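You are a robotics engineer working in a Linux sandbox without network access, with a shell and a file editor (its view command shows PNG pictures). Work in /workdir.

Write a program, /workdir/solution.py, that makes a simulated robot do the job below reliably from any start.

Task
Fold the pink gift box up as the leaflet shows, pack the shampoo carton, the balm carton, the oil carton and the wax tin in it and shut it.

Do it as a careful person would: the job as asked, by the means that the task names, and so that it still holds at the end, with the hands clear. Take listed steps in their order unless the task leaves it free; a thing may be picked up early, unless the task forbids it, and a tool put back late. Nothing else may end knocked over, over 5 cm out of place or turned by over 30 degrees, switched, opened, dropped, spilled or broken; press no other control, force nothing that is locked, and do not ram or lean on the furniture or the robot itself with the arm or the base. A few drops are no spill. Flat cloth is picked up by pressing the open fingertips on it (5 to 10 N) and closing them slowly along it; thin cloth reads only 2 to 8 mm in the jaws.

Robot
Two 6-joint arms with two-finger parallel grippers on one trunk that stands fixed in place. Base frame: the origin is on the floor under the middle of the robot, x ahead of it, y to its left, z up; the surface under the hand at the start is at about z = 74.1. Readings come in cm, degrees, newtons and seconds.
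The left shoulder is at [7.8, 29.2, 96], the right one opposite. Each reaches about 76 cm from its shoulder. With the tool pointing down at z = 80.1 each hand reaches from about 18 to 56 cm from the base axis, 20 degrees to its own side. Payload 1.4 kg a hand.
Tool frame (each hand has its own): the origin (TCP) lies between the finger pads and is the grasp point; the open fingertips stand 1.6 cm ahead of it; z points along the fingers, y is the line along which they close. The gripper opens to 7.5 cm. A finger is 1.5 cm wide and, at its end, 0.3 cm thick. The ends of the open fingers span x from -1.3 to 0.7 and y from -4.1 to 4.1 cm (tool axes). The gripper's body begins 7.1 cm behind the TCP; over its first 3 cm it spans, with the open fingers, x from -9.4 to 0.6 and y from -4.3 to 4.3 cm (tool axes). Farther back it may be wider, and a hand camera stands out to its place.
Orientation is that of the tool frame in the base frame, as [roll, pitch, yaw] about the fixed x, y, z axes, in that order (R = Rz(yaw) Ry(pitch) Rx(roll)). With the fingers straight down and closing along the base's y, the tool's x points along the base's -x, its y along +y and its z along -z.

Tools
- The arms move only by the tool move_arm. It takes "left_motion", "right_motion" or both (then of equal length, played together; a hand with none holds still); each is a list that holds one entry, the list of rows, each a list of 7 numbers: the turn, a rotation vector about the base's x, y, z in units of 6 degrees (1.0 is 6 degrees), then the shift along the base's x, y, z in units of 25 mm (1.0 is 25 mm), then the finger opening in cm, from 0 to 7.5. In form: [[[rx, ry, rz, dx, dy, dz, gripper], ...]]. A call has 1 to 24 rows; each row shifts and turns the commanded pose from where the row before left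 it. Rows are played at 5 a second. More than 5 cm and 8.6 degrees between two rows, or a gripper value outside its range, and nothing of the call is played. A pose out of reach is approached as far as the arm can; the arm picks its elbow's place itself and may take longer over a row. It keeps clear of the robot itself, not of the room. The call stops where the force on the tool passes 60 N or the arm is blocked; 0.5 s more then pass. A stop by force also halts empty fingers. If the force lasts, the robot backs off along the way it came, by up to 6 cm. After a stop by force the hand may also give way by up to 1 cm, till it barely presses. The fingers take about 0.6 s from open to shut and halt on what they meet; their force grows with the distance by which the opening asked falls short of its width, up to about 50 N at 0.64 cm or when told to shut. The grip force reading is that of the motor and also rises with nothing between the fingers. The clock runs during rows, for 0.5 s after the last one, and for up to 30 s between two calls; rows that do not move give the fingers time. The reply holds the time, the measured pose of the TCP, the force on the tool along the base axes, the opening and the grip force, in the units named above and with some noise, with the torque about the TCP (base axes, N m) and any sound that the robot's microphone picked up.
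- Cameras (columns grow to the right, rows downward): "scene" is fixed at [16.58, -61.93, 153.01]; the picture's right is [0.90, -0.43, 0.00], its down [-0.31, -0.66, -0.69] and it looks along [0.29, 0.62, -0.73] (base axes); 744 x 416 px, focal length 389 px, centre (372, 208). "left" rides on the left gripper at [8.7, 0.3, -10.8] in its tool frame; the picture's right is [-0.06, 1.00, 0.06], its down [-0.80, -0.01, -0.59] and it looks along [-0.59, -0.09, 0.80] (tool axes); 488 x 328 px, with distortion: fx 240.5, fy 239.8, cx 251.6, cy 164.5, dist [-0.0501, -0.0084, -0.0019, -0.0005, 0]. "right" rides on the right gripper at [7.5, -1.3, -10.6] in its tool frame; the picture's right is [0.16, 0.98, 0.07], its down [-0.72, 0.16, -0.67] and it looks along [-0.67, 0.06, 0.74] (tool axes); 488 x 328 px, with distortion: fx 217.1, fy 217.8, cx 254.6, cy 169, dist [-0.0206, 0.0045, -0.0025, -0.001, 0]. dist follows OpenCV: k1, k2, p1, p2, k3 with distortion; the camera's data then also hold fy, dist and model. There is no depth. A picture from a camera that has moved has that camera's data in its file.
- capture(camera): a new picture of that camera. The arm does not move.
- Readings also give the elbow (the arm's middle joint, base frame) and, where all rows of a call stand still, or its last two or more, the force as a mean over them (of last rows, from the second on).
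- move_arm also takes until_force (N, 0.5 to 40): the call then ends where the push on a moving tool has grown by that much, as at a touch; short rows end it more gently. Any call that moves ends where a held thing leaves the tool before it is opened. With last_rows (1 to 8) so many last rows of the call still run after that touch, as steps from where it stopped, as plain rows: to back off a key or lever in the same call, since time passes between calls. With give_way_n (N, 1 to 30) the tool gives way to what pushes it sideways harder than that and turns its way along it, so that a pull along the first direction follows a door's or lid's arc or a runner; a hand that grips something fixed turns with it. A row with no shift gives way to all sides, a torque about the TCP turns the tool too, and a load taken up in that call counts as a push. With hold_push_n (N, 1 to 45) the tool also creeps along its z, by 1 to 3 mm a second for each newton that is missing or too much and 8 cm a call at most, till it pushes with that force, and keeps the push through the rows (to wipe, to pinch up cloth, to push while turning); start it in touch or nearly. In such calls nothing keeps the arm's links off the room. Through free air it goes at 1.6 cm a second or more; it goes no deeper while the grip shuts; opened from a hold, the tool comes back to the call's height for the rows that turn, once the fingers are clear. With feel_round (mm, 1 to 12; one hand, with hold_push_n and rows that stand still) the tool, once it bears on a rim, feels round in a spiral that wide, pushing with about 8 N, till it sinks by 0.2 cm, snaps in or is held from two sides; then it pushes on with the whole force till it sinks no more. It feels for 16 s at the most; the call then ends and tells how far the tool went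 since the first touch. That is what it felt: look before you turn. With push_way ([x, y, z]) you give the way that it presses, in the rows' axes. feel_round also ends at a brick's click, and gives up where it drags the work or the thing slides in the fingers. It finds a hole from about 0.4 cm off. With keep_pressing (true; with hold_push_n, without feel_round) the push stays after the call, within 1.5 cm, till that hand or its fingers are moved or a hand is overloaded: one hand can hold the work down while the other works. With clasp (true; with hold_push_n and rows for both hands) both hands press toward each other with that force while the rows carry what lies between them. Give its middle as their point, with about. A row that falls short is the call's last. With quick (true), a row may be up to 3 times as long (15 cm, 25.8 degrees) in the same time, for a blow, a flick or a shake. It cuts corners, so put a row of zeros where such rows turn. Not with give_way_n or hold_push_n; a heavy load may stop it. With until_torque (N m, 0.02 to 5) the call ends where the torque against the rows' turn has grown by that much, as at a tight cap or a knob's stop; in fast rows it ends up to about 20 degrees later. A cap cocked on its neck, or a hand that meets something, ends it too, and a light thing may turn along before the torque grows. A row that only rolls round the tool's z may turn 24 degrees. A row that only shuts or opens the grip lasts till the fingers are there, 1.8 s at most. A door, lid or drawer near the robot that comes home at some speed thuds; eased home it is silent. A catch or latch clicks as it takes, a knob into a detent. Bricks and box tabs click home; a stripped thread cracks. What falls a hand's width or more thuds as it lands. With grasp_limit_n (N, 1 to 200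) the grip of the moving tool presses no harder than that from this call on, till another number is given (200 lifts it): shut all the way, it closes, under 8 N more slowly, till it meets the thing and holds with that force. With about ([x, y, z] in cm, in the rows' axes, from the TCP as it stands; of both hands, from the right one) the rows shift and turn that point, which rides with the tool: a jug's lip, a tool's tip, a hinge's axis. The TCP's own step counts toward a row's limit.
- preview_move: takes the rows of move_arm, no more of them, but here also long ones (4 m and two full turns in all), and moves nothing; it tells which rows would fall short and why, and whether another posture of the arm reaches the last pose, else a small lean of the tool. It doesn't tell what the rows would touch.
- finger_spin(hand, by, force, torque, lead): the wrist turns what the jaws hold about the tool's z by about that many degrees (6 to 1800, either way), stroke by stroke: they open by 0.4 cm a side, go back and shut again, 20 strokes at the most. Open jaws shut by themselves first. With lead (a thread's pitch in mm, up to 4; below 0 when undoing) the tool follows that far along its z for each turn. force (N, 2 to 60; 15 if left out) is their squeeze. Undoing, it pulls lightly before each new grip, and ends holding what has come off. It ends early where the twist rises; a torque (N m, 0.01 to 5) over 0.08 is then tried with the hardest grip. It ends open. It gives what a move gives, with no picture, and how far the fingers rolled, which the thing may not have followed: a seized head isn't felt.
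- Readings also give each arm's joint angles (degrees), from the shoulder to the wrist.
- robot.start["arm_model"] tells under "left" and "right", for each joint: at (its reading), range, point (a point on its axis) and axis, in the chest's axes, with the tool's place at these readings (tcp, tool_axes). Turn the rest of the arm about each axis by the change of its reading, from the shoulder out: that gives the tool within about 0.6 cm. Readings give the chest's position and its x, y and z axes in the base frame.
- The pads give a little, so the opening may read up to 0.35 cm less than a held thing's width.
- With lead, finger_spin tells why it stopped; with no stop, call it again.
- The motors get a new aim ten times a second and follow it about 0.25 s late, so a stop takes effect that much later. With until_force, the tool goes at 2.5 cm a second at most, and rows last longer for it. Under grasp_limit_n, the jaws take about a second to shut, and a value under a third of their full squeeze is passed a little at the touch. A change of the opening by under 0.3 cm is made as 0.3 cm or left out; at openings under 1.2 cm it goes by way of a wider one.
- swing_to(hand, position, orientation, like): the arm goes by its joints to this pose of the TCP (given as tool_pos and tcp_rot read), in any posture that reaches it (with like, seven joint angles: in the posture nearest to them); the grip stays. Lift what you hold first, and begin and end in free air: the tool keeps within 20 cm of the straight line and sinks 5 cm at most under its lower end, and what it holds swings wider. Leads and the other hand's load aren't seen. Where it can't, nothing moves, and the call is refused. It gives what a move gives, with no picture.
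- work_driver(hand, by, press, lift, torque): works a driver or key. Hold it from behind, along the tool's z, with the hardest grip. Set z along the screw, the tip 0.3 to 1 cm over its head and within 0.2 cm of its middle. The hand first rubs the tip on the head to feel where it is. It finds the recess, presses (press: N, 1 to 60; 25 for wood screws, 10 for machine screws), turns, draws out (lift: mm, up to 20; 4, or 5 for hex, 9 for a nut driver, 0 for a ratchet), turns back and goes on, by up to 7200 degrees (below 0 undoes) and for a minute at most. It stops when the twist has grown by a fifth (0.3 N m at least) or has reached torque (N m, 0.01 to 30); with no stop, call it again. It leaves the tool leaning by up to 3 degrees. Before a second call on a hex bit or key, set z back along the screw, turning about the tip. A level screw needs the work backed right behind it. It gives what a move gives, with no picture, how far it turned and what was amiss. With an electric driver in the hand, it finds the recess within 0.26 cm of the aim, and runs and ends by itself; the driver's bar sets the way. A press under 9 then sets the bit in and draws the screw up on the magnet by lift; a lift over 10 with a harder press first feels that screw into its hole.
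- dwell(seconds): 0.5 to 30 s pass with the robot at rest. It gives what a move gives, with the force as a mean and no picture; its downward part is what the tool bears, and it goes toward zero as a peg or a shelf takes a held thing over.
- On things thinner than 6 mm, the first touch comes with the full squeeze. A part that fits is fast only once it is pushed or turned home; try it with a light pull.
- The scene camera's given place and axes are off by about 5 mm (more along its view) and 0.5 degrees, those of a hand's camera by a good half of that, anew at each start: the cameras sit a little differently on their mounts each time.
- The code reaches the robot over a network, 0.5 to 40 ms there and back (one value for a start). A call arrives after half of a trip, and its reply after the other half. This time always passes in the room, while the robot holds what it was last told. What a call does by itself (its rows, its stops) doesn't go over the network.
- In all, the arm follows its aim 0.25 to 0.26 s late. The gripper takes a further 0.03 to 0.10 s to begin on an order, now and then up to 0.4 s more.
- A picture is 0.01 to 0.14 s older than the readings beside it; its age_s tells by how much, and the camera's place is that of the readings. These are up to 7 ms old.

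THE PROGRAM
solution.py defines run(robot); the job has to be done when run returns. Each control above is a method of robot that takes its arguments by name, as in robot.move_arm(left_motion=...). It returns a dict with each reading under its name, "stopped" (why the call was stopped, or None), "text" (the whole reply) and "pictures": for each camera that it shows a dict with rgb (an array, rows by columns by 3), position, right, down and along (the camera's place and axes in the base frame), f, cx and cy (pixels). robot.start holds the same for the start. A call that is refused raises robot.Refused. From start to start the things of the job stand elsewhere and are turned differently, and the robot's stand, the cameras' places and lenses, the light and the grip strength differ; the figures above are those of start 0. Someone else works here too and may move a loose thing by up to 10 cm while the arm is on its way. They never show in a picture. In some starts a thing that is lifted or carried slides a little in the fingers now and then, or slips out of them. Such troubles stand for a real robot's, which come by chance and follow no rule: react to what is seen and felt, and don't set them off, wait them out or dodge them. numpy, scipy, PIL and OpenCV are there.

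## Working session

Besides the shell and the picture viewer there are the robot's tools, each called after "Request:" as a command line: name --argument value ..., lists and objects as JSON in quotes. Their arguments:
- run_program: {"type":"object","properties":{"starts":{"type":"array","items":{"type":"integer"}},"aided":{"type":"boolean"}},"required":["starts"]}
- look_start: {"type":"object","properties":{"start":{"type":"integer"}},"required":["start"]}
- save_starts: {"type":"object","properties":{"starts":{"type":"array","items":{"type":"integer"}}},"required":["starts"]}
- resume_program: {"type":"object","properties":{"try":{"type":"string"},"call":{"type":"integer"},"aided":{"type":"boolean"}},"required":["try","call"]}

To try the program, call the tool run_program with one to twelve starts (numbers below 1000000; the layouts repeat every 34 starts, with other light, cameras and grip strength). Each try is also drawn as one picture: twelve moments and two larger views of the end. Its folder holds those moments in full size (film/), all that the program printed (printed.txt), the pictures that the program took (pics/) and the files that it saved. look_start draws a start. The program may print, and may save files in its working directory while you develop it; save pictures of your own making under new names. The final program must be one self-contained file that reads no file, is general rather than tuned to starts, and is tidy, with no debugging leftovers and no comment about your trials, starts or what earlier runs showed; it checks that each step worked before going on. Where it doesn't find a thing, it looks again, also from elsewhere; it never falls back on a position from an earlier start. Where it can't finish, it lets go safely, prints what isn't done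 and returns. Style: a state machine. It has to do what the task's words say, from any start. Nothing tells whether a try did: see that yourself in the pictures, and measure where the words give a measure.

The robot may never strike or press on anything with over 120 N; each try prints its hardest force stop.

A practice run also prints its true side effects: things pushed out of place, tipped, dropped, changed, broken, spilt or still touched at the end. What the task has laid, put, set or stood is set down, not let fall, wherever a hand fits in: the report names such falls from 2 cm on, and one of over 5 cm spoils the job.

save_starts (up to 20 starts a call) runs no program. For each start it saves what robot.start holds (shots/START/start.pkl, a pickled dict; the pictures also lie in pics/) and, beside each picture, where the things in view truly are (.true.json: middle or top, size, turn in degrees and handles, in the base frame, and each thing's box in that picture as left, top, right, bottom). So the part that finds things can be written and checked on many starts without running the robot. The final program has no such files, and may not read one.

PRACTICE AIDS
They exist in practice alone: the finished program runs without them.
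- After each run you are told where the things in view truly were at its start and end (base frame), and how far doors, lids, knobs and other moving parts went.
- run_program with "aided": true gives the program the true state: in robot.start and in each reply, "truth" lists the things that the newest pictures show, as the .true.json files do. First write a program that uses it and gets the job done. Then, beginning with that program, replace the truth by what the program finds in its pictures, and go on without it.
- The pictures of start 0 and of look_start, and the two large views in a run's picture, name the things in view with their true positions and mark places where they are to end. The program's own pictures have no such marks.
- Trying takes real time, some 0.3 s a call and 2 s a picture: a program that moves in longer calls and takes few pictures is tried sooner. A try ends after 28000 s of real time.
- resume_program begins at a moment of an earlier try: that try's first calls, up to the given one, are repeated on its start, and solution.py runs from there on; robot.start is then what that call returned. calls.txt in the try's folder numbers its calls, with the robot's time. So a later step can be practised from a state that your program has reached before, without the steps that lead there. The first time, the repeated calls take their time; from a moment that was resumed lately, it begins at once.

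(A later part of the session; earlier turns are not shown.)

```bash
cd /workdir && cat src/e_rig.py
```

```text
# ---------------------------------------------------------------- moving

class Setback(Exception):
    """A step went wrong and may be tried again."""


class Step(namedtuple("Step", "T grip force point", defaults=((0, 0, 0), pad()))):
    """A true tool pose and an opening, with the force that this point of the tool is to exert there."""

    def raised(self, height):
        return Step(pose(p=(0, 0, height)) @ self.T, self.grip, point=self.point)

    def load(self, hand, q):
        """By how much the soft joints must be commanded beyond q to give that force, short of their counting as blocked."""
        if not np.any(self.force):
            return np.zeros(6)
        (axes, points), T = joint_axes(hand, q), fk(hand, q)
        load = (np.cross(apply(T, self.point) - points, self.force) * axes).sum(1) / 100 / STIFFNESS
        return load * min(17 / norm((fk(hand, q + load) - T)[:3, 3]), 1)


class Arm:
    def __init__(self, robot, hand, world):
        self.robot, self.hand, self.world = robot, hand, world
        self.sag, self.way = np.zeros(6), np.zeros(6)
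        self.take(robot.start)
        self.grip = float(np.clip(self.width, 0, WIDE))
        self.halt()
        self.mate, self.clicks = None, 0
        self.carried = None   # the good in the jaws, in the tool's frame

    @staticmethod
    def pose_read(reply, hand):
        return pose(Rotation.from_euler("xyz", reply[hand + "_tcp_rot"], degrees=True).as_matrix(),
                    reply[hand + "_tool_pos"])

    def take(self, reply):
        self.read = ik(self.hand, self.pose_read(reply, self.hand))
        self.width = reply[self.hand + "_grip_width"]
        self.squeeze = reply[self.hand + "_gripper_force"]
        self.force = np.array(reply[self.hand + "_ft_force"], float)

    def bend(self):
        return GEAR_GIVE * (self.read - self.command)

    def error(self):
        return self.world.joint_error(self.hand, self.read)

    def joints(self):
        return self.read + self.bend() + self.error()

    def tool(self, q):
        return self.world.base(self.hand) @ fk(self.hand, q)

    def postures(self, *poses):
        back = inv(self.world.base(self.hand))
        return np.array([ik(self.hand, back @ T) for T in poses])

    def cover(self, q, grip):
        return apply(self.world.base(self.hand), ball_places(self.hand, q, grip))

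    def place(self):
        return self.tool(self.joints())

    def aimed(self):
        return self.tool(self.aim + self.error())

    def balls(self):
        return self.cover(self.joints(), self.width)

    def here(self):
        return Step(self.place(), self.grip)

    def carry(self, good):
        """Notes how the good sits in the jaws, which centre it between them."""
        good = good.moved(inv(self.place()))
        self.carried = good.moved(pose(p=-good.place()[1] * EY))

    def orders_to(self, step, speed):
        """Commanded joints and openings that lead straight to the step, at most speed cm apart."""
        start, load, grip = self.aimed(), self.load, self.grip
        turn = rotvec(step.T[:3, :3] @ start[:3, :3].T)
        shift = apply(step.T, step.point) - apply(start, step.point)
        goal, = self.postures(step.T)
        more = step.load(self.hand, goal) - load
        n = int(max(norm(shift) / speed, (norm(turn) + norm(more)) / min(3 + 2 * speed, 7),
                    abs(step.grip - grip) / (2 * speed), abs(goal - self.error() - self.aim)[2] / (2.5 + 3 * speed))) + 1
        orders = []
        for t in np.arange(1, n + 1) / n:
            R = cv2.Rodrigues(np.radians(t * turn))[0] @ start[:3, :3]
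            q, = self.postures(tool_at(R, apply(start, step.point) + t * shift, step.point))
            aim = q - self.world.joint_error(self.hand, q)
            self.way = np.clip(self.way + (aim - self.aim) / 0.15, -1, 1)
            self.aim, self.load, self.grip = aim, load + t * more, grip + t * (step.grip - grip)
            command = aim + (1 + GEAR_GIVE) * self.load - self.sag + STICTION * self.way
            orders.append((np.clip(command, JOINT_LOW - 1, JOINT_HIGH + 1), float(np.clip(self.grip, 0, WIDE))))
        return orders

    def play(self, orders, **options):
        """Plays as many orders as one call takes, and returns those that are left."""
        rows, played = [], [(self.command, self.grip)]
        while orders:
            (before, after), (command, grip) = fk(self.hand, [self.command, orders[0][0]]), orders[0]
            turn, shift = rotvec(after[:3, :3] @ before[:3, :3].T), after[:3, 3] - before[:3, 3]
            n = int(max(norm(turn) / 8.4, norm(shift) / 4.8)) + 1
            if len(rows) + n > 24:
                break
            rows += [[*(turn / 6 / n).tolist(), *(shift / 2.5 / n).tolist(), grip]] * n
            played += [(between, grip) for between in np.linspace(self.command, command, n + 1)[1:]]
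            self.command, orders = command, orders[1:]
        reply = self.robot.move_arm(**{self.hand + "_motion": [rows]}, **options)
        self.take(reply)
        self.clicks += reply["text"].count("click")
        if reply["stopped"]:
            return self.after_stop(reply, played) + orders
        short = re.search(r"row (\d+):[^)]*short by ([\d.]+) cm and ([\d.]+) deg", reply["text"])
        return self.after_shortfall(played, int(short[1]), float(short[2]), float(short[3])) + orders if short else orders

    def after_stop(self, reply, played):
        """The rows still to play, if the call ended only because the card left the jaws."""
        self.mate.take(reply)
        slack = norm(self.mate.force) < 9
        card_left = re.search(r"row (\d+).*left the tool", reply["text"])
        if card_left and not self.carried:
            self.command = self.read
            if slack and self.mate.load.any():
                self.mate.press_again()
            return played[int(card_left[1]):]
        self.halt()
        if slack:
            self.mate.halt()
        raise Setback(f"the {self.hand} arm was stopped")

    def after_shortfall(self, played, row, cm, degrees):
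        """The rows still to play after one that fell short by a little, and so ended the call."""
        (before, _), (after, _) = played[row - 1:row + 1]
        length = norm(np.diff(fk(self.hand, [before, after])[:, :3, 3], axis=0)[0])
        self.command = after + (before - after) * min(cm / (length + 0.01), 1)
        if cm > 1 or degrees > 6:
            self.aim, self.load = self.read, np.zeros(6)
            raise Setback(f"the {self.hand} arm fell short")
        return played[row + 1:]

    def halt(self):
        """After a stop, an arm is commanded to about where it is."""
        self.command, self.aim, self.load = self.read, self.read, np.zeros(6)

    def press_again(self):
        """Takes up the push that a stop has ended."""
        command, self.command = self.command, self.read
        self.play([(command, self.grip)])

    def realign(self):
        """In free air, an arm that is far off its aim shows where its command truly is."""
        if abs(self.read - self.command).max() > 1.3:
            self.sag = np.clip(self.sag, -0.4, 0.4)
            self.command, self.aim = self.read - self.sag + STICTION * self.way, self.read

    def check_reach(self, steps):
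        if joint_margin(self.postures(*[step.T for step in steps]) - self.error()).min() < -7:
            raise Setback(f"the {self.hand} arm can't reach there")

    def go(self, *steps, **options):
        self.check_reach(steps)
        self.move(steps, **options)

    def move(self, steps, speed=1.0, rest=0, **options):
        read, load = self.read, self.load
        orders = [order for step in steps for order in self.orders_to(step, speed)]
        orders += orders[-1:] * rest
        while orders:
            orders = self.play(orders, **options)
        self.world.arm_moved(self.hand, max(abs(self.read - read) + 8 * abs(self.load - load)), self.load)

    def glide(self, *steps, speed=3.0, **options):
        """A move that ends in free air, and so shows how far the joints sag."""
        self.move(steps, speed, 1, **options)
        self.sag += np.clip(0.7 * (self.read - self.aim), -0.7, 0.7)

    def relax(self):
        """Stops pushing, where the hand is."""
        self.go(self.here(), speed=0.6)

    def nip(self):
        """Sets an opening a little under the present one; the gripper ignores an order that differs too little from the last."""
        self.grip = self.width - 0.3 if abs(self.width - 0.3 - self.grip) > 0.31 else self.grip - 0.31

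    def miss(self, step):
        return apply(self.place(), step.point) - apply(step.T, step.point)

    def settle(self, step, speed=1.5):
        self.check_reach([step])
        for _ in range(3):
            self.glide(step, speed=speed)
            if norm(self.miss(step)) < 0.15:
                break

    def follow(self, steps, push, most, stride=0.8):
        """Pushes along closely spaced steps, as hard as it takes up to a limit; tells whether it got to the end."""
        places = np.array([apply(step.T, step.point) for step in steps])
        ways = np.gradient(places, axis=0)
        along = np.append(0, np.cumsum(norm(np.diff(places, axis=0))))
        done, stalls = 0.0, 0
        while done < along[-1] - 0.5 * stride and stalls < 3:
            i = min(np.searchsorted(along, done + stride), len(steps) - 1)
            self.go(steps[i]._replace(force=steps[i].force + push * unit(ways[i])), speed=0.5)
            got = along[np.argmin([norm(self.miss(step)) for step in steps])]
            push = np.clip(push + 2.5 * (along[i] - got), 0, most)
            stalls, done = stalls + (push == most and got < done + 0.1), got
        return stalls < 3


class Rig:
    """Both arms and the cameras, and the room they have."""

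    def __init__(self, robot):
        self.robot = robot
        self.world = World({hand: inv(Arm.pose_read(robot.start, hand)) @ View(hand, robot.start["pictures"][hand]).T
                            for hand in HANDS})
        self.arms = {hand: Arm(robot, hand, self.world) for hand in HANDS}
        for hand in HANDS:
            self.arms[hand].mate = self.arms[OTHER[hand]]
        self.gains = dict.fromkeys(CAMERAS, 1)
        self.doubts = {}   # the ranges of the creases that are being worked on
        for camera in CAMERAS:
            view = self.view_of(camera, robot.start)
            self.gains[camera] = view.grey_gains(self.world.eye(view), self.world.x[2])

    def picture(self, camera):
        return self.view_of(camera, self.robot.capture(camera=camera))

    def view_of(self, camera, reply):
        view = View(camera, reply["pictures"][camera], self.gains[camera])
        if camera in HANDS:
            arm = self.arms[camera]
            view.read = arm.read = ik(camera, view.T @ inv(self.world.mounts[camera]))
            view.bend = arm.bend()
        eye = self.world.eye(view)
        for hand, arm in self.arms.items():
            view.hide_balls(eye, arm.balls(), RADII + (0.1 if hand == camera else 0.7))
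            if camera == "scene":
                base, _, elbow = frames(hand, arm.joints())[:3, :3, 3]
                view.hide_balls(eye, np.vstack([np.linspace(base, elbow, 7), base - 6 * EZ]), [5] * 8)
        return view

    def goods_about(self, but=None):
        world = self.world
        goods = [*world.goods.values(), *(good.moved(world.box()) for good in world.packed.values())]
        return [good for good in goods if good.name != but]

    def inspect(self, cameras=CAMERAS, earlier=()):
        """A look that finds out anew how the creases stand that are being worked on."""
        return self.look(cameras, self.doubts, earlier)

    def look(self, cameras=CAMERAS, doubts=None, earlier=()):
        """Updates the box from new pictures; doubts gives the range of each crease whose angle is not known."""
        views = [self.picture(camera) for camera in cameras]
        carried = [arm.carried.moved(arm.place()) for arm in self.arms.values() if arm.carried]
        masks = {view: view.free.copy() for view in (*earlier, *views)}
        for view, good in itertools.product(masks, self.goods_about() + carried):
            if good.name not in self.world.packed or self.world.angle("lid") < 45:
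                view.hide(view.project(self.world.eye(view), good._replace(size=good.size + (1, 1, 0)).corners()))
        self.world.update(list(masks), doubts or {})
        for view, mask in masks.items():
            view.free = mask
        return views

    def standing(self, but=None):
        """Blocks for the goods and for the panels that rise from the table, but for one and what it carries."""
        poses = {name: T for name, T in self.world.poses().items() if but not in lineage(name)}
        blocks = [block for block in panel_blocks(poses) if top_of(block) > self.world.x[2] + 1]
        return blocks + [good.block() for good in self.goods_about(but)]

    def loose(self):
        """Blocks for the loose goods, with a margin around them."""
        return [good._replace(size=good.size + (2, 2, 0)).block() for good in self.world.goods.values()]

    def inland(self, points):
        """How far behind the table's near edge these points lie."""
        return apply(inv(self.world.table), points)[..., 0]

    def off_leaflet(self, points):
        """How far these points are from the space behind the blank where the leaflet stands."""
        inland, aside, height = np.moveaxis(apply(inv(self.world.table), points) - self.world.x[2] * EZ, -1, 0)
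        return np.maximum(self.world.depth + 0.25 * height - inland, abs(aside) - 26)

    def room(self, hand, steps, blocks=(), handled=(), beyond=0):
        """The least room (cm) that these steps leave to the joints' ends and to all around; and the arm's balls.

        The fingers may touch the handled blocks, and the arm may go so far beyond the border of the leaflet's space.
        """
        arm = self.arms[hand]
        q = arm.postures(*[step.T for step in steps])
        room = joint_margin(q - arm.error()).min() / 3
        if room < -3:
            return room, None
        loads = np.array([step.load(hand, posture) for step, posture in zip(steps, q)])
        grips, pressing = np.array([step.grip for step in steps]), abs(loads).max(1) > 3
        balls, sprung = arm.cover(q, grips), arm.cover(q + loads, grips)
        swept, height = np.concatenate([balls, sprung[pressing]]), balls[..., 2] - self.world.x[2]
        gaps = [room, joint_margin(q + loads - arm.error()) / 3, (21 - norm(sprung - balls)[:, 1]) / 2,
                (q[:, 2] - JOINT_LOW[2] - 12 * pressing) / 3,
                (swept[..., 0] - RADII - np.interp(swept[..., 2], (90, 100), (16, 14)))[:, BALLS[:, 0] == 6],
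                (height - RADII)[:, ~BLADE], self.off_leaflet(balls) + beyond - RADII]
        gaps += [self.inland(apply(step.T, step.point)) - 1 for step in steps if step.force[2] < -10]
        gaps += [block_distance(balls, *block) - RADII + 1 for block in blocks]
        gaps += [(block_distance(balls, *block) - RADII)[:, ~BLADE] + 1 for block in handled]
        return min(np.min(gap) for gap in gaps), swept

    @staticmethod
    def apart(balls, others):
        """The room between two arms, over any number of postures of each."""
        a, b = balls.reshape(-1, 3), others.reshape(-1, 3)
        return (cdist(a, b) - np.resize(RADII, len(a))[:, None] - np.resize(RADII, len(b))).min() - 3

    def rank(self, options, *around):
        """Options (cost, hand, steps, payload) as (room, cost, hand, balls, payload), the best first."""
        ranked = [(*self.room(hand, steps, *around), cost, hand, payload) for cost, hand, steps, payload in options]
        ranked = [(room, cost, hand, balls, payload) for room, balls, cost, hand, payload in ranked if room > -1]
        return sorted(ranked, key=lambda option: option[1] - self.comfort(option[0]))

    @staticmethod
    def comfort(room):
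        return -6 * np.exp(-room)

    def best(self, ranked):
        """The best of the ranked options, and how good it is."""
        return (self.comfort(ranked[0][0]) - ranked[0][1], ranked[0][4]) if ranked else (-np.inf, None)

    def choose(self, works, holds):
        """The best pair of ranked options that go with each other, and how good it is."""
        best = (-np.inf, None, None)
        for room, cost, hand, balls, work in works:
            for room2, cost2, hand2, balls2, hold in holds:
                score = self.comfort(room) + self.comfort(room2) - cost - cost2
                if score <= best[0]:
                    break
                if hand2 != hand:
                    score += self.comfort(self.apart(balls, balls2) / 2)
                    best = max(best, (score, work, hold), key=lambda pair: pair[0])
        return best

    def over(self, step):
        """The step, lifted clear of all that stands on the table."""
        step = step.raised(max(self.world.x[2] + WALL + 2.8 - apply(step.T, pad())[2], 0))
        balls = BALLS[BALLS[:, 0] == 6]
        places = apply(step.T, balls[:, 1:4] + np.outer(balls[:, 5], EY) * step.grip / 2)
        places = np.vstack([places] + [arm.carried.moved(step.T).corners() for arm in self.arms.values() if arm.carried])
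        lifts, radii = np.arange(0, 20.0), np.pad(balls[:, 4], (0, len(places) - len(balls)))
        close = [(block_distance(places + lifts[:, None, None] * EZ, *block) - radii).min(1) < 2 for block in self.standing()]
        return step.raised(max(lifts[np.any(close, 0)], default=-1) + 1 if close else 0)

    def parked(self, hand):
        return Step(pose(DOWN, (32, 36 * SIDE[hand], self.world.x[2] + 19)), self.arms[hand].grip)

    def route(self, hand, start, goal):
        """Steps from one pose to another by the joints, never sinking below the lower end, and over all in between."""
        arm = self.arms[hand]
        a, b = arm.postures(start.T, goal.T)
        shares = np.linspace(0, 1, 3 * int(abs(b - a).max() / 12) + 4)
        steps = [Step(arm.tool(a + t * (b - a)), start.grip + t * (goal.grip - start.grip)) for t in shares]
        heights, clear = np.transpose([(apply(step.T, pad())[2], apply(self.over(step).T, pad())[2]) for step in steps])
        rises = np.maximum(maximum_filter1d(clear * (clear > heights + 0.3), 5), np.maximum(heights, min(heights[[0, -1]]))) - heights
        path = [step.raised(rise) for step, rise in zip(steps[::3], rises[::3])]
        return path[int(rises[0] < 0.5):] + [steps[-1]] * int(rises[-1] > 0.01)

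    def travel(self, **goals):
        """Brings the hands to these steps in free air, one at a time, by the shortest way with room."""
        blocks, best = self.standing(), (-np.inf, [])
        for parks in ((), ("left",), ("right",), HANDS, HANDS[::-1]):
            for order in itertools.permutations(goals) if set(parks) <= set(goals) else ():
                now, legs, room = {hand: arm.here() for hand, arm in self.arms.items()}, [], np.inf
                for hand, goal in [(hand, self.parked(hand)) for hand in parks] + [(hand, goals[hand]) for hand in order]:
                    steps, still, mate = self.route(hand, now[hand], goal), now[OTHER[hand]], self.arms[OTHER[hand]]
                    free, balls = self.room(hand, steps, blocks)
                    if balls is not None:
                        free = min(free, self.apart(balls, mate.cover(mate.postures(still.T)[0], still.grip)) / 2)
                    room, now[hand] = min(room, free), goal
                    legs.append((hand, steps))
                score = self.comfort(room) - 0.1 * sum(len(steps) for _, steps in legs)
                if score > best[0]:
                    best = (score, legs)
        for hand, steps in best[1]:
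            if len(steps) > 1 or not np.allclose(steps[0].T, self.arms[hand].place(), atol=0.05, rtol=0.02):
                self.arms[hand].glide(*steps, speed=4.0)

    def park(self):
        self.travel(**{hand: self.parked(hand) for hand in HANDS})

    def overlook(self):
        """Looks at the box from afar while no arm hides it, and from over its two ends."""
        self.park()
        (x, y, z), afar = self.world.x[:3], self.picture("scene")
        self.travel(**{hand: self.over(Step(pose(DOWN, (min(x, 38), y + 4 + 17 * SIDE[hand], z + 17)), 0.5)) for hand in HANDS})
        return [afar, *self.inspect(HANDS, [afar])]

    def alone(self, hand, step):
        """Brings one hand over the step, with the other out of the way."""
        self.travel(**{OTHER[hand]: self.parked(OTHER[hand]), hand: self.over(step)})

    def lift(self, *hands):
        """Takes the hands straight up, leaning them back where the arm could not follow else."""
        for hand in hands:
            arm = self.arms[hand]
            here, axis = arm.here(), joint_axes(hand, arm.read)[0][1]
            ups = [self.over(here._replace(T=tool_at(rot(axis, -lean) @ here.T[:3, :3], apply(here.T, pad()))))
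                   for lean in (0, 10, 20, 35, -15)]
            arm.glide(max(ups, key=lambda up: min(joint_margin(arm.postures(up.T)[0] - arm.error()), 2)), speed=2.0)
```

```bash
cd /workdir && sed -n 1,400p src/g_fold.py
```

```text
# ---------------------------------------------------------------- folding

OUTER, INNER = 1, -1


def fingertip(lean, across):
    """The lowest point of a fingertip when the hand leans so far toward its camera."""
    return np.array([0.475 * np.sign(lean) - 0.075, across, 1.6])


class Stance(namedtuple("Stance", "world hand crease along turn lean")):
    """A hand that closes across a crease. Places are given as x (out from the crease) and z (over the table)."""

    def frame(self):
        return self.world.box() @ crease_frame(self.crease)

    def point(self, finger, grip):
        return fingertip(self.lean, -np.sign(self.turn) * finger * grip / 2)

    def step(self, x, z, tilt, grip, finger=OUTER, force=(0, 0)):
        """A positive tilt raises the outer finger."""
        F, point = self.frame(), self.point(finger, grip)
        R = F[:3, :3] @ rot(EY, -tilt) @ rot(EZ, self.turn) @ DOWN @ rot(EY, -self.lean)
        return Step(tool_at(R, apply(F, (x, self.along, z)), point), grip, F[:3, :3] @ (force[0], 0, force[1]), point)

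    def where(self, arm, finger=OUTER):
        return apply(inv(self.frame()) @ arm.place(), self.point(finger, arm.width))[::2]

    def as_aimed(self, arm):
        """This stance, at that place along the crease where the arm aims now."""
        return self._replace(along=apply(inv(self.frame()) @ arm.aimed(), self.point(0, 0))[1])

    def polar(self, panel, y):
        """How far from the crease, and at which angle, this place on a panel's middle line now is."""
        x, _, z = apply(inv(self.frame()) @ self.world.poses()[panel], (0, y, MID))
        return np.hypot(x, z - MID), heading((x, z - MID))

    def astride(self, z, grip):
        """The fingertips at this height on either side of the standing wall."""
        return self.step(-0.35 if self.crease == "front" else 4 * cos(self.world.angle(self.crease)), z, 0, grip, 0)

    def pinch(self, x, tilt, width, press, squeeze=0.0):
        """The inner finger presses on the card at x, and the jaws are told to shut to less than this width."""
        return self.step(x, BOARD, tilt, width, INNER, (0, -press))._replace(grip=width - squeeze)

    def on_corner(self):
        """This stance, turned so that the outer fingertip's lowest corner is the first to meet the card's edge."""
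        return self._replace(turn=self.turn - 5 * np.sign(self.turn * self.lean))

    def pin(self, x, tilt, width, press):
        """A pinch that also draws the card a little inward."""
        return self.step(x, BOARD, tilt, width, INNER, (-0.1 * press, -press))

    def pry(self, arm, turn, inward, press):
        """A turn about the inner fingertip from where the hand is, which leaves no twist in the wrist."""
        F, T, point = self.frame()[:3, :3], arm.place(), self.point(INNER, arm.width)
        return Step(tool_at(rot(F[:, 1], -turn) @ T[:3, :3], apply(T, point), point), arm.grip, F @ (-inward, 0, -press), point)

    def bend(self, x, radius, angle, press):
        """A pinch whose outer fingertip is behind a flap at this angle, so far from its crease."""
        across = behind(radius, angle) - (x, BOARD)
        step = self.step(x, BOARD, heading(across), norm(across), INNER, (-np.interp(angle, (115, 150), (0, 0.3 * press)), -press))
        return step._replace(point=self.point(np.interp(angle, (110, 160), (-1, 0)), step.grip))

    def scoop(self, length, angle, push=0.0, overlap=1.8):
        """The slanted outer finger under the edge of a flap at this angle, and later behind it."""
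        steep = max(angle, 65)
        x, z = behind(length, angle) - overlap * ray(steep)
        inward = -np.interp(steep - angle, (0, 25), (0, push))
        return self.step(x, max(z, 0.1), -25, 3.0, force=(inward * cos(angle), inward * sin(angle)))

    def heave(self, length, angle, push=0.0):
        """The slanted, shut fingers under the lid or the back wall, and 2 cm past this place on it."""
        tilt = np.interp(angle, (5, 20, 48, 76), (-40, -62, -62, -40))
        steep = max(angle, 106 + tilt)
        x, z = behind(length, angle) - 2 * ray(steep)
        return self.step(x, max(z, 0.3), tilt, 0.2, INNER, (-push * sin(angle), push * cos(angle)))

    def lower(self, angle, push=0.0, brace=0.0):
        """The inner finger on the lid, at this angle to the upright back wall; the outer one closes in behind the wall."""
        place = behind(5.6, 90 + angle) + (0, WALL)
        across = (np.interp(angle, (40, 64), (2.5, MID)), 3.8) - place
        return self.step(*place, max(heading(across), -40), min(norm(across), WIDE), INNER,
                         (-brace - push * cos(angle), -push * sin(angle)))

    def tuck(self, lid, flap, push=0.0, down=0.0):
        """From the front, the shut fingertips on the face of the lid's flap, when lid and flap are at these angles."""
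        T = self.world.poses(changes={"back": 88, "lid": lid + 2, "flap": flap})["flap"]
        x, _, z = apply(inv(self.frame()) @ T, PANELS["flap"].crease + (0, 2.8, -0.3))
        return self.step(x, z, -40, 0.2, INNER, (-push, -push * cos(lid) - down))

    def stop(self, x, z, down=0.0):
        """The shut fingertips before the front wall, slanted out of the lid's way."""
        return self.step(x, z, -32, 0.2, INNER, (0, -down))

    def flush(self, rise, down=0.0):
        """The outer fingertip over the rim, and the inner one over the shut lid."""
        return self.step(-0.4, TOP + rise, 0, 1.8, OUTER, (0, -down))

    def clamp(self, wall, tilt, grip, radius=WALL - 0.25, down=0.0):
        """The jaws over the inner wall and the rim, with their tips on the front wall when that is at this angle."""
        return self.step(*(radius * ray(wall) + (0, MID)), tilt, grip, 0, (0, -down))

    def sweep(self, wall, over, push=0.0, outside=0.0):
        """The inner fingertip low on the inner wall, at this angle to the front wall at that; the outer one trails."""
        x, z = WALL * ray(wall) + 0.66 * ray(wall + 62) + behind(1.0, wall + over)
        return self.step(x + outside, max(z, 4.3), -42, 4.6, INNER, (-push, 0))

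    def prop(self, wall):
        """The outer fingertip behind the front wall at this angle, and the inner one on the inner wall."""
        return self.step(*behind(3.1, wall), -42, 4.0)

    def roll(self, over, down):
        """The outer fingertip on the upright front wall, and the inner one on the inner wall at this angle to it."""
        outer = np.array([MID, np.interp(over, (90, 150), (2.7, 2.0))])
        across = outer - (-0.5, WALL + 0.3) - behind(3.3, 88 + over)
        return self.step(*outer, min(heading(across), 0), norm(across), OUTER, (-4, -down))

    def sleeve(self, z, grip, down=0.0, tilt=0):
        """The jaws over the upright front wall, down to this height. A tilt draws the inner wall downward."""
        slant = (WALL - z) * sin(0.7 * tilt)
        return self.step(MID + slant, z, tilt, max(grip, 1 + slant), OUTER, (0, -down))._replace(grip=grip)


def behind(radius, angle):
    """The place on the outer face of a flap at this angle, so far from its crease."""
    return np.array([radius * cos(angle) + MID * sin(angle), MID + radius * sin(angle) - MID * cos(angle)])


class Astride(namedtuple("Astride", "world hand ear turn skew lean")):
    """A hand astride a side wall at an ear. Places are given from the ear's crease: inward, and along the wall."""

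    def step(self, finger, inward, along, z, grip, tilt=0, force=(0, 0)):
        """That finger's leading corner at this place; a tilt lowers the outer finger."""
        box, signs = self.world.box(), -np.sign(PANELS[self.ear].crease) * (1, 1, 0)
        R = rot(EY, -signs[0] * tilt) @ rot(EZ, self.turn + self.skew) @ DOWN @ rot(EY, -self.lean)
        point = fingertip(0.5 - self.fin_leads(), -finger * np.sign(R[0, 1]) * signs[0] * grip / 2)
        place = signs * (inward - HALF_X, along - 7.82, 0) + z * EZ
        return Step(box @ tool_at(R, place, point), grip, box[:3, :3] @ (signs * (*force, 0)), point)

    def fin_leads(self):
        return int(self.turn * PANELS[self.ear].crease[1] < 0)

    def poke(self, angle, push=0.0):
        """The outer fingertip low behind the ear, where it does not tip the side wall."""
        inward, along = 4.4 * sin(angle), -4.4 * cos(angle)
        return self.step(OUTER, inward, along, 1.3, np.clip(2.8 - inward, 3.5, WIDE), 18,
                         (push * cos(angle), push * sin(angle)))

    def swing(self, angle, push=0.0, outside=1.6):
        """The inner finger behind the ear's top edge, and the other one so far outside the wall."""
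        lead = 2.5 * np.tan(RAD * (42 - self.lean if self.fin_leads() else self.lean))
        inward, along = 3.5 * sin(angle) - MID * cos(angle), -3.5 * cos(angle) - MID * sin(angle)
        return self.step(INNER, inward, along - lead, 2.2, inward + outside, 0, (push * cos(angle), push * sin(angle)))


class Hold(namedtuple("Hold", "world hand place turn lean grip")):
    """Fingertips that press the box to the table."""

    def step(self, force=(0, 0, 0)):
        box, point = self.world.box(), fingertip(self.lean, 0)
        R = box[:3, :3] @ rot(EZ, self.turn) @ DOWN @ rot(EY, -self.lean)
        return Step(tool_at(R, apply(box, self.place), point), self.grip, force, point)


def flap_length(name):
    outline = PANELS[name].outline
    return apply(inv(crease_frame(name)), np.column_stack([outline, np.zeros(len(outline))]))[:, 0].max()


class Folder(Packer):
    """The ways of bending the card."""

    slips = 0   # how often a flat flap's edge has slipped off the finger

    def stances(self, crease, alongs, leans=(-12, -3, 4, 12, 19, 26)):
        for hand, along, turn, lean in itertools.product(HANDS, alongs, (90, -90), leans):
            yield 0.02 * abs(lean - 4) + 0.06 * abs(along - alongs[0]), Stance(self.world, hand, crease, along, turn, lean)

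    def holds(self, places, blocks=(), z=BOARD, grip=6.0, leans=(-20, 3, 20, 35), force=22):
        """Ranked ways of pressing on the box at these places, of which the first is liked best."""
        options = []
        for hand, place, turn, lean in itertools.product(HANDS, places, range(0, 360, 30), leans):
            hold = Hold(self.world, hand, (*place, z), turn, lean, grip)
            options.append((0.05 * norm(np.subtract(place, places[0])) + 0.012 * abs(lean), hand,
                            [hold.step(-force * EZ), hold.step().raised(7.5 - z)], hold))
        return self.rank(options, self.standing() + list(blocks))

    def rim_holds(self, xs, force):
        """Ranked ways of pressing on the rolled front wall, with the fingertips lying across it."""
        holds = self.holds([(x, -7.75) for x in xs], z=TOP, grip=0.3, leans=(0,), force=force)
        return [option for option in holds if abs(sin(option[4].turn)) > 0.4]

    def press(self, hold, force):
        arm = self.arms[hold.hand]
        arm.settle(hold.step().raised(1))
        if arm.miss(hold.step())[2] > 1.8:
            raise Setback("something is in the way of the holding hand")
        arm.go(hold.step(), hold.step(-force * EZ))
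        self.world.loosen_box(0.3, 1)

    def release(self, hold):
        arm = self.arms[hold.hand]
        arm.relax()
        self.lift(hold.hand)
        self.world.loosen_box(0.8, 2)

    def take_hold(self, hold, hand, step, force):
        """One hand holds the box down, and the other waits over its first step."""
        self.travel(**{hold.hand: self.over(hold.step()), hand: self.over(step)})
        self.look_again()
        self.press(hold, force)

    def look_again(self, cameras=CAMERAS, doubts=None):
        """A look that also makes sure that the box still is where the step was planned for."""
        before = self.world.x[:2].copy()
        self.look(cameras, doubts)
        if self.world.match < 0.6 and not doubts:
            self.inspect(cameras)
        if norm(self.world.x[:2] - before) > 2.5 or self.world.match < 0.35:
            raise Setback("the box has been moved")

    def track(self, place):
        """The panels' poses as the box goes straight to this place (x, y, yaw), with the lid laid flat."""
        track = []
        for between in np.linspace(self.world.x[World.PLACE], place, 6):
            with self.world.box_at(between):
                track.append(self.world.poses(changes={name: 0 for name in NAMES if "back" in lineage(name)}))
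        return track

    def pushed(self, track):
        """Each good that lies in the box's track, with the place to which the box would push it."""
        for good in list(self.world.goods.values()):
            gaps = [min(block_distance(good.dots() - 2 * EZ, *block).min() for block in panel_blocks(poses)) for poses in track]
            met = np.less(gaps, min(gaps[0] - 0.2, 1.0))
            if met.any():
                yield good, apply(track[-1]["floor"] @ inv(track[met.argmax() - 1]["floor"]), good.place())

    def toll(self, place):
        """What speaks against bringing the box to this place: goods in the way, or the leaflet."""
        track = self.track(place)
        gaps = [min(self.off_leaflet(corners_of(block)).min() for block in panel_blocks(poses)) for poses in track]
        if min(gaps) < min(gaps[0] - 0.2, 1.0):
            return np.inf
        return sum(2 + 0.5 * norm(end - good.place()) for good, end in self.pushed(track))

    def put_aside(self, good, track):
        """Moves a good out of the box's track, if a hand can take it; tells whether it did."""
        ease, grasp = self.best(self.grasps(good, 1.6))
        if ease > -6:
            self.pick(good, grasp)
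            self.set_down(self.arms[grasp.hand], [block for poses in track[1::2] for block in panel_blocks(poses)])
        return ease > -6

    def move_box(self, place):
        """Brings the box to this place, after putting aside the goods that it would cover, or push far or toward the edge."""
        track = self.track(place)
        met = list(self.pushed(track))
        for good, end in met:
            if self.world.angle("back") > 5 or self.inland(end) < 7 or norm(end - good.place()) > 7:
                self.put_aside(good, track)
        (self.drag if self.handles() else self.slide)(place)
        if met:
            self.seek_goods([good.name for good, _ in met])

    def clear_for(self, plan, enough):
        """Puts aside a good that hinders the plan, if that would be good enough with none about; tells whether it did."""
        world = self.world
        with world.without(KINDS):
            free = plan()[0]
        for name, good in list(world.goods.items()) if free > enough else ():
            with world.without(set(KINDS) - {name}):
                hinders = plan()[0] < free - 1.5
            if hinders and self.put_aside(good, []):
                self.seek_goods([name])
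                return True
        return False

    def berths(self, least):
        """Places between the arms, so far behind the table's edge at least, to which the box could be brought."""
        world, berths = self.world, []
        square = world.x[3] + wrap(heading(world.table[:, 0]) - world.x[3], 180)
        yaws = square + np.arange(-28, 29, 14) if self.handles() else [world.x[3]]
        for depth, aside, yaw in itertools.product(np.arange(least, 22, 3), range(-16, 17, 8), yaws):
            x = (world.table[:3, 3] @ world.table[:3, 0] + depth - aside * world.table[1, 0]) / world.table[0, 0]
            if 33 < x and (x < 41 or depth < 17):
                berths.append(np.array([x, aside, yaw]))
        return sorted(berths, key=lambda place: norm((place - world.x[World.PLACE]) * (1, 1, 0.3)))

    def better_berth(self, plan, best, least, fair):
        """A place for the box at which the plan beats this score, or None."""
        berth = None
        for place in self.berths(least):
            toll, met = self.toll(place), [good.name for good, _ in self.pushed(self.track(place))]
            if toll < -best:
                with self.world.box_at(place), self.world.without(met):
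                    best, berth = max((best, berth), (plan()[0] - toll, place), key=lambda pair: pair[0])
            if berth is not None and best > fair + 0.5:
                break
        return berth

    def arrange(self, plan, least=7.0, fair=-3.0):
        """The best plan, after moving goods or the box if the plan is less than fair as they stand."""
        for moves_left in range(5, -1, -1):
            found, brink = plan(), 5 * max(least - 1.5 - self.inland(self.world.x[:3]), 0)
            if found[0] - brink >= fair or not moves_left:
                break
            if not self.clear_for(plan, max(fair + brink - 2, found[0] + 1.5)):
                berth = self.better_berth(plan, found[0] - brink + 1, least, fair)
                if berth is None:
                    break
                self.move_box(berth)
        if found[1] is None:
            raise Setback("the hands have no room for the next step")
        return found[1:]

    def slide(self, place):
        """Presses lightly on the flat blank and slides it to this place (x, y, yaw)."""
        world, options = self.world, []
        for _, cost, hand, _, hold in self.holds([(x, y) for x in (0, -4, 4, -7, 7) for y in (6, 0)], grip=2.0, force=8):
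            with world.box_at(place):
                room = self.room(hand, [hold.step(-11 * EZ), hold.step().raised(7)], (), self.standing())[0]
            if room > -1:
                options.append((cost - self.comfort(room), hand, [hold.step(), hold.step().raised(7)], hold))
        hold = self.best(self.rank(options, self.loose(), self.standing()))[1]
        if hold is None:
            return self.slide(self.halfway(place))
        self.alone(hold.hand, hold.step())
        self.look_again([hold.hand, "scene"])
        self.press(hold, 8)
        pull = 2.5 * unit(np.append(place[:2] - world.x[:2], 0))
        world.x[:2] = place[:2]
        self.arms[hold.hand].go(hold.step(pull - 8 * EZ), speed=0.7, rest=1)
        world.loosen_box(1, 8)
        self.release(hold)
        self.look()

    def halfway(self, place):
        here = self.world.x[World.PLACE]
        if norm(place - here) < 6:
            raise Setback("no hand can move the box")
        return (here + place) / 2

    def handles(self):
        """The walls that stand, and by which the box can be drawn."""
        return [name for name in (*SIDES, "front") if abs(self.world.angle(name) - 90) < 16]

    def drag(self, place):
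        """Takes the box by a wall and draws it to this place (x, y, yaw)."""
        world, here, options = self.world, self.world.x[World.PLACE], []
        for cost, s in itertools.chain(*[self.stances(name, (0, -4, 4)) for name in self.handles()]):
            with world.box_at(place):
                room = self.room(s.hand, [s.astride(7, 3.5), s.astride(2.8, 3.5)], (), self.standing())[0]
            if room > -1:
                options.append((cost - self.comfort(room), s.hand, [s.astride(7, 3.5), s.astride(2.8, 3.5)], s))
        stance = self.best(self.rank(options, self.loose(), self.standing()))[1]
        if stance is None:
            return self.drag(self.halfway(place))
        arm = self.arms[stance.hand]
        self.alone(stance.hand, stance.astride(7, 3.5))
        self.look_again([stance.hand, "scene"])
        arm.settle(stance.astride(5.8, 3.5))
        arm.go(stance.astride(2.8, 3.5), stance.astride(2.8, 0), speed=0.6, rest=2, grasp_limit_n=35)
        grasp, path = inv(arm.place()) @ world.box(), []
        for between in np.linspace(world.x[World.PLACE], place, 5):
            with world.box_at(between):
                path.append(stance.astride(3.0, 0))
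        arm.go(*path, speed=0.7, rest=1)
        box = arm.place() @ grasp
        world.x[World.PLACE] = *box[:2, 3], here[2] + wrap(heading(box[:, 0]) - here[2])
        world.loosen_box(1, 5)
        arm.relax()
        arm.go(arm.here()._replace(grip=3.5), grasp_limit_n=200)
        self.lift(stance.hand)
        self.look()

    def spread(self, side, y):
        """Slides the jaws down a side wall at y and opens them, which pushes a good there away from the wall."""
        along = apply(inv(crease_frame(side)), (0, np.clip(y, -4.5, 4.5), 0))[1]
        stance = self.best(self.rank([(cost, s.hand, [s.astride(7, 3.5), s.astride(1.5, 3.0)], s)
                                      for cost, s in self.stances(side, [along])], self.loose(), self.standing()))[1]
        if stance:
            arm = self.arms[stance.hand]
            self.alone(stance.hand, stance.astride(7, 3.5))
            self.look_again([stance.hand, "scene"])
            arm.settle(stance.astride(5.8, 3.5))
            arm.go(*[stance.astride(*way) for way in ((3.5, 3.0), (3.5, 0.5), (1.7, 0.7), (1.5, 2.8))], speed=0.3, rest=2)
            self.lift(stance.hand)
            self.world.loosen_box(0.8, 2)
            self.review(stance.hand)

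    def straddle(self, stance, x, press):
        """Presses the inner finger on the card at x, and tells at which tilt the outer one just leaves the table."""
        arm, lowest = self.arms[stance.hand], np.inf
        arm.glide(stance.step(x, 2.5, -5, WIDE, INNER))
        self.look([stance.hand])
        arm.settle(stance.step(x, 1.2, -5, WIDE, INNER))
        arm.go(stance.pinch(x, -5, WIDE, 0), stance.pinch(x, -5, WIDE, 5), speed=0.3)
```

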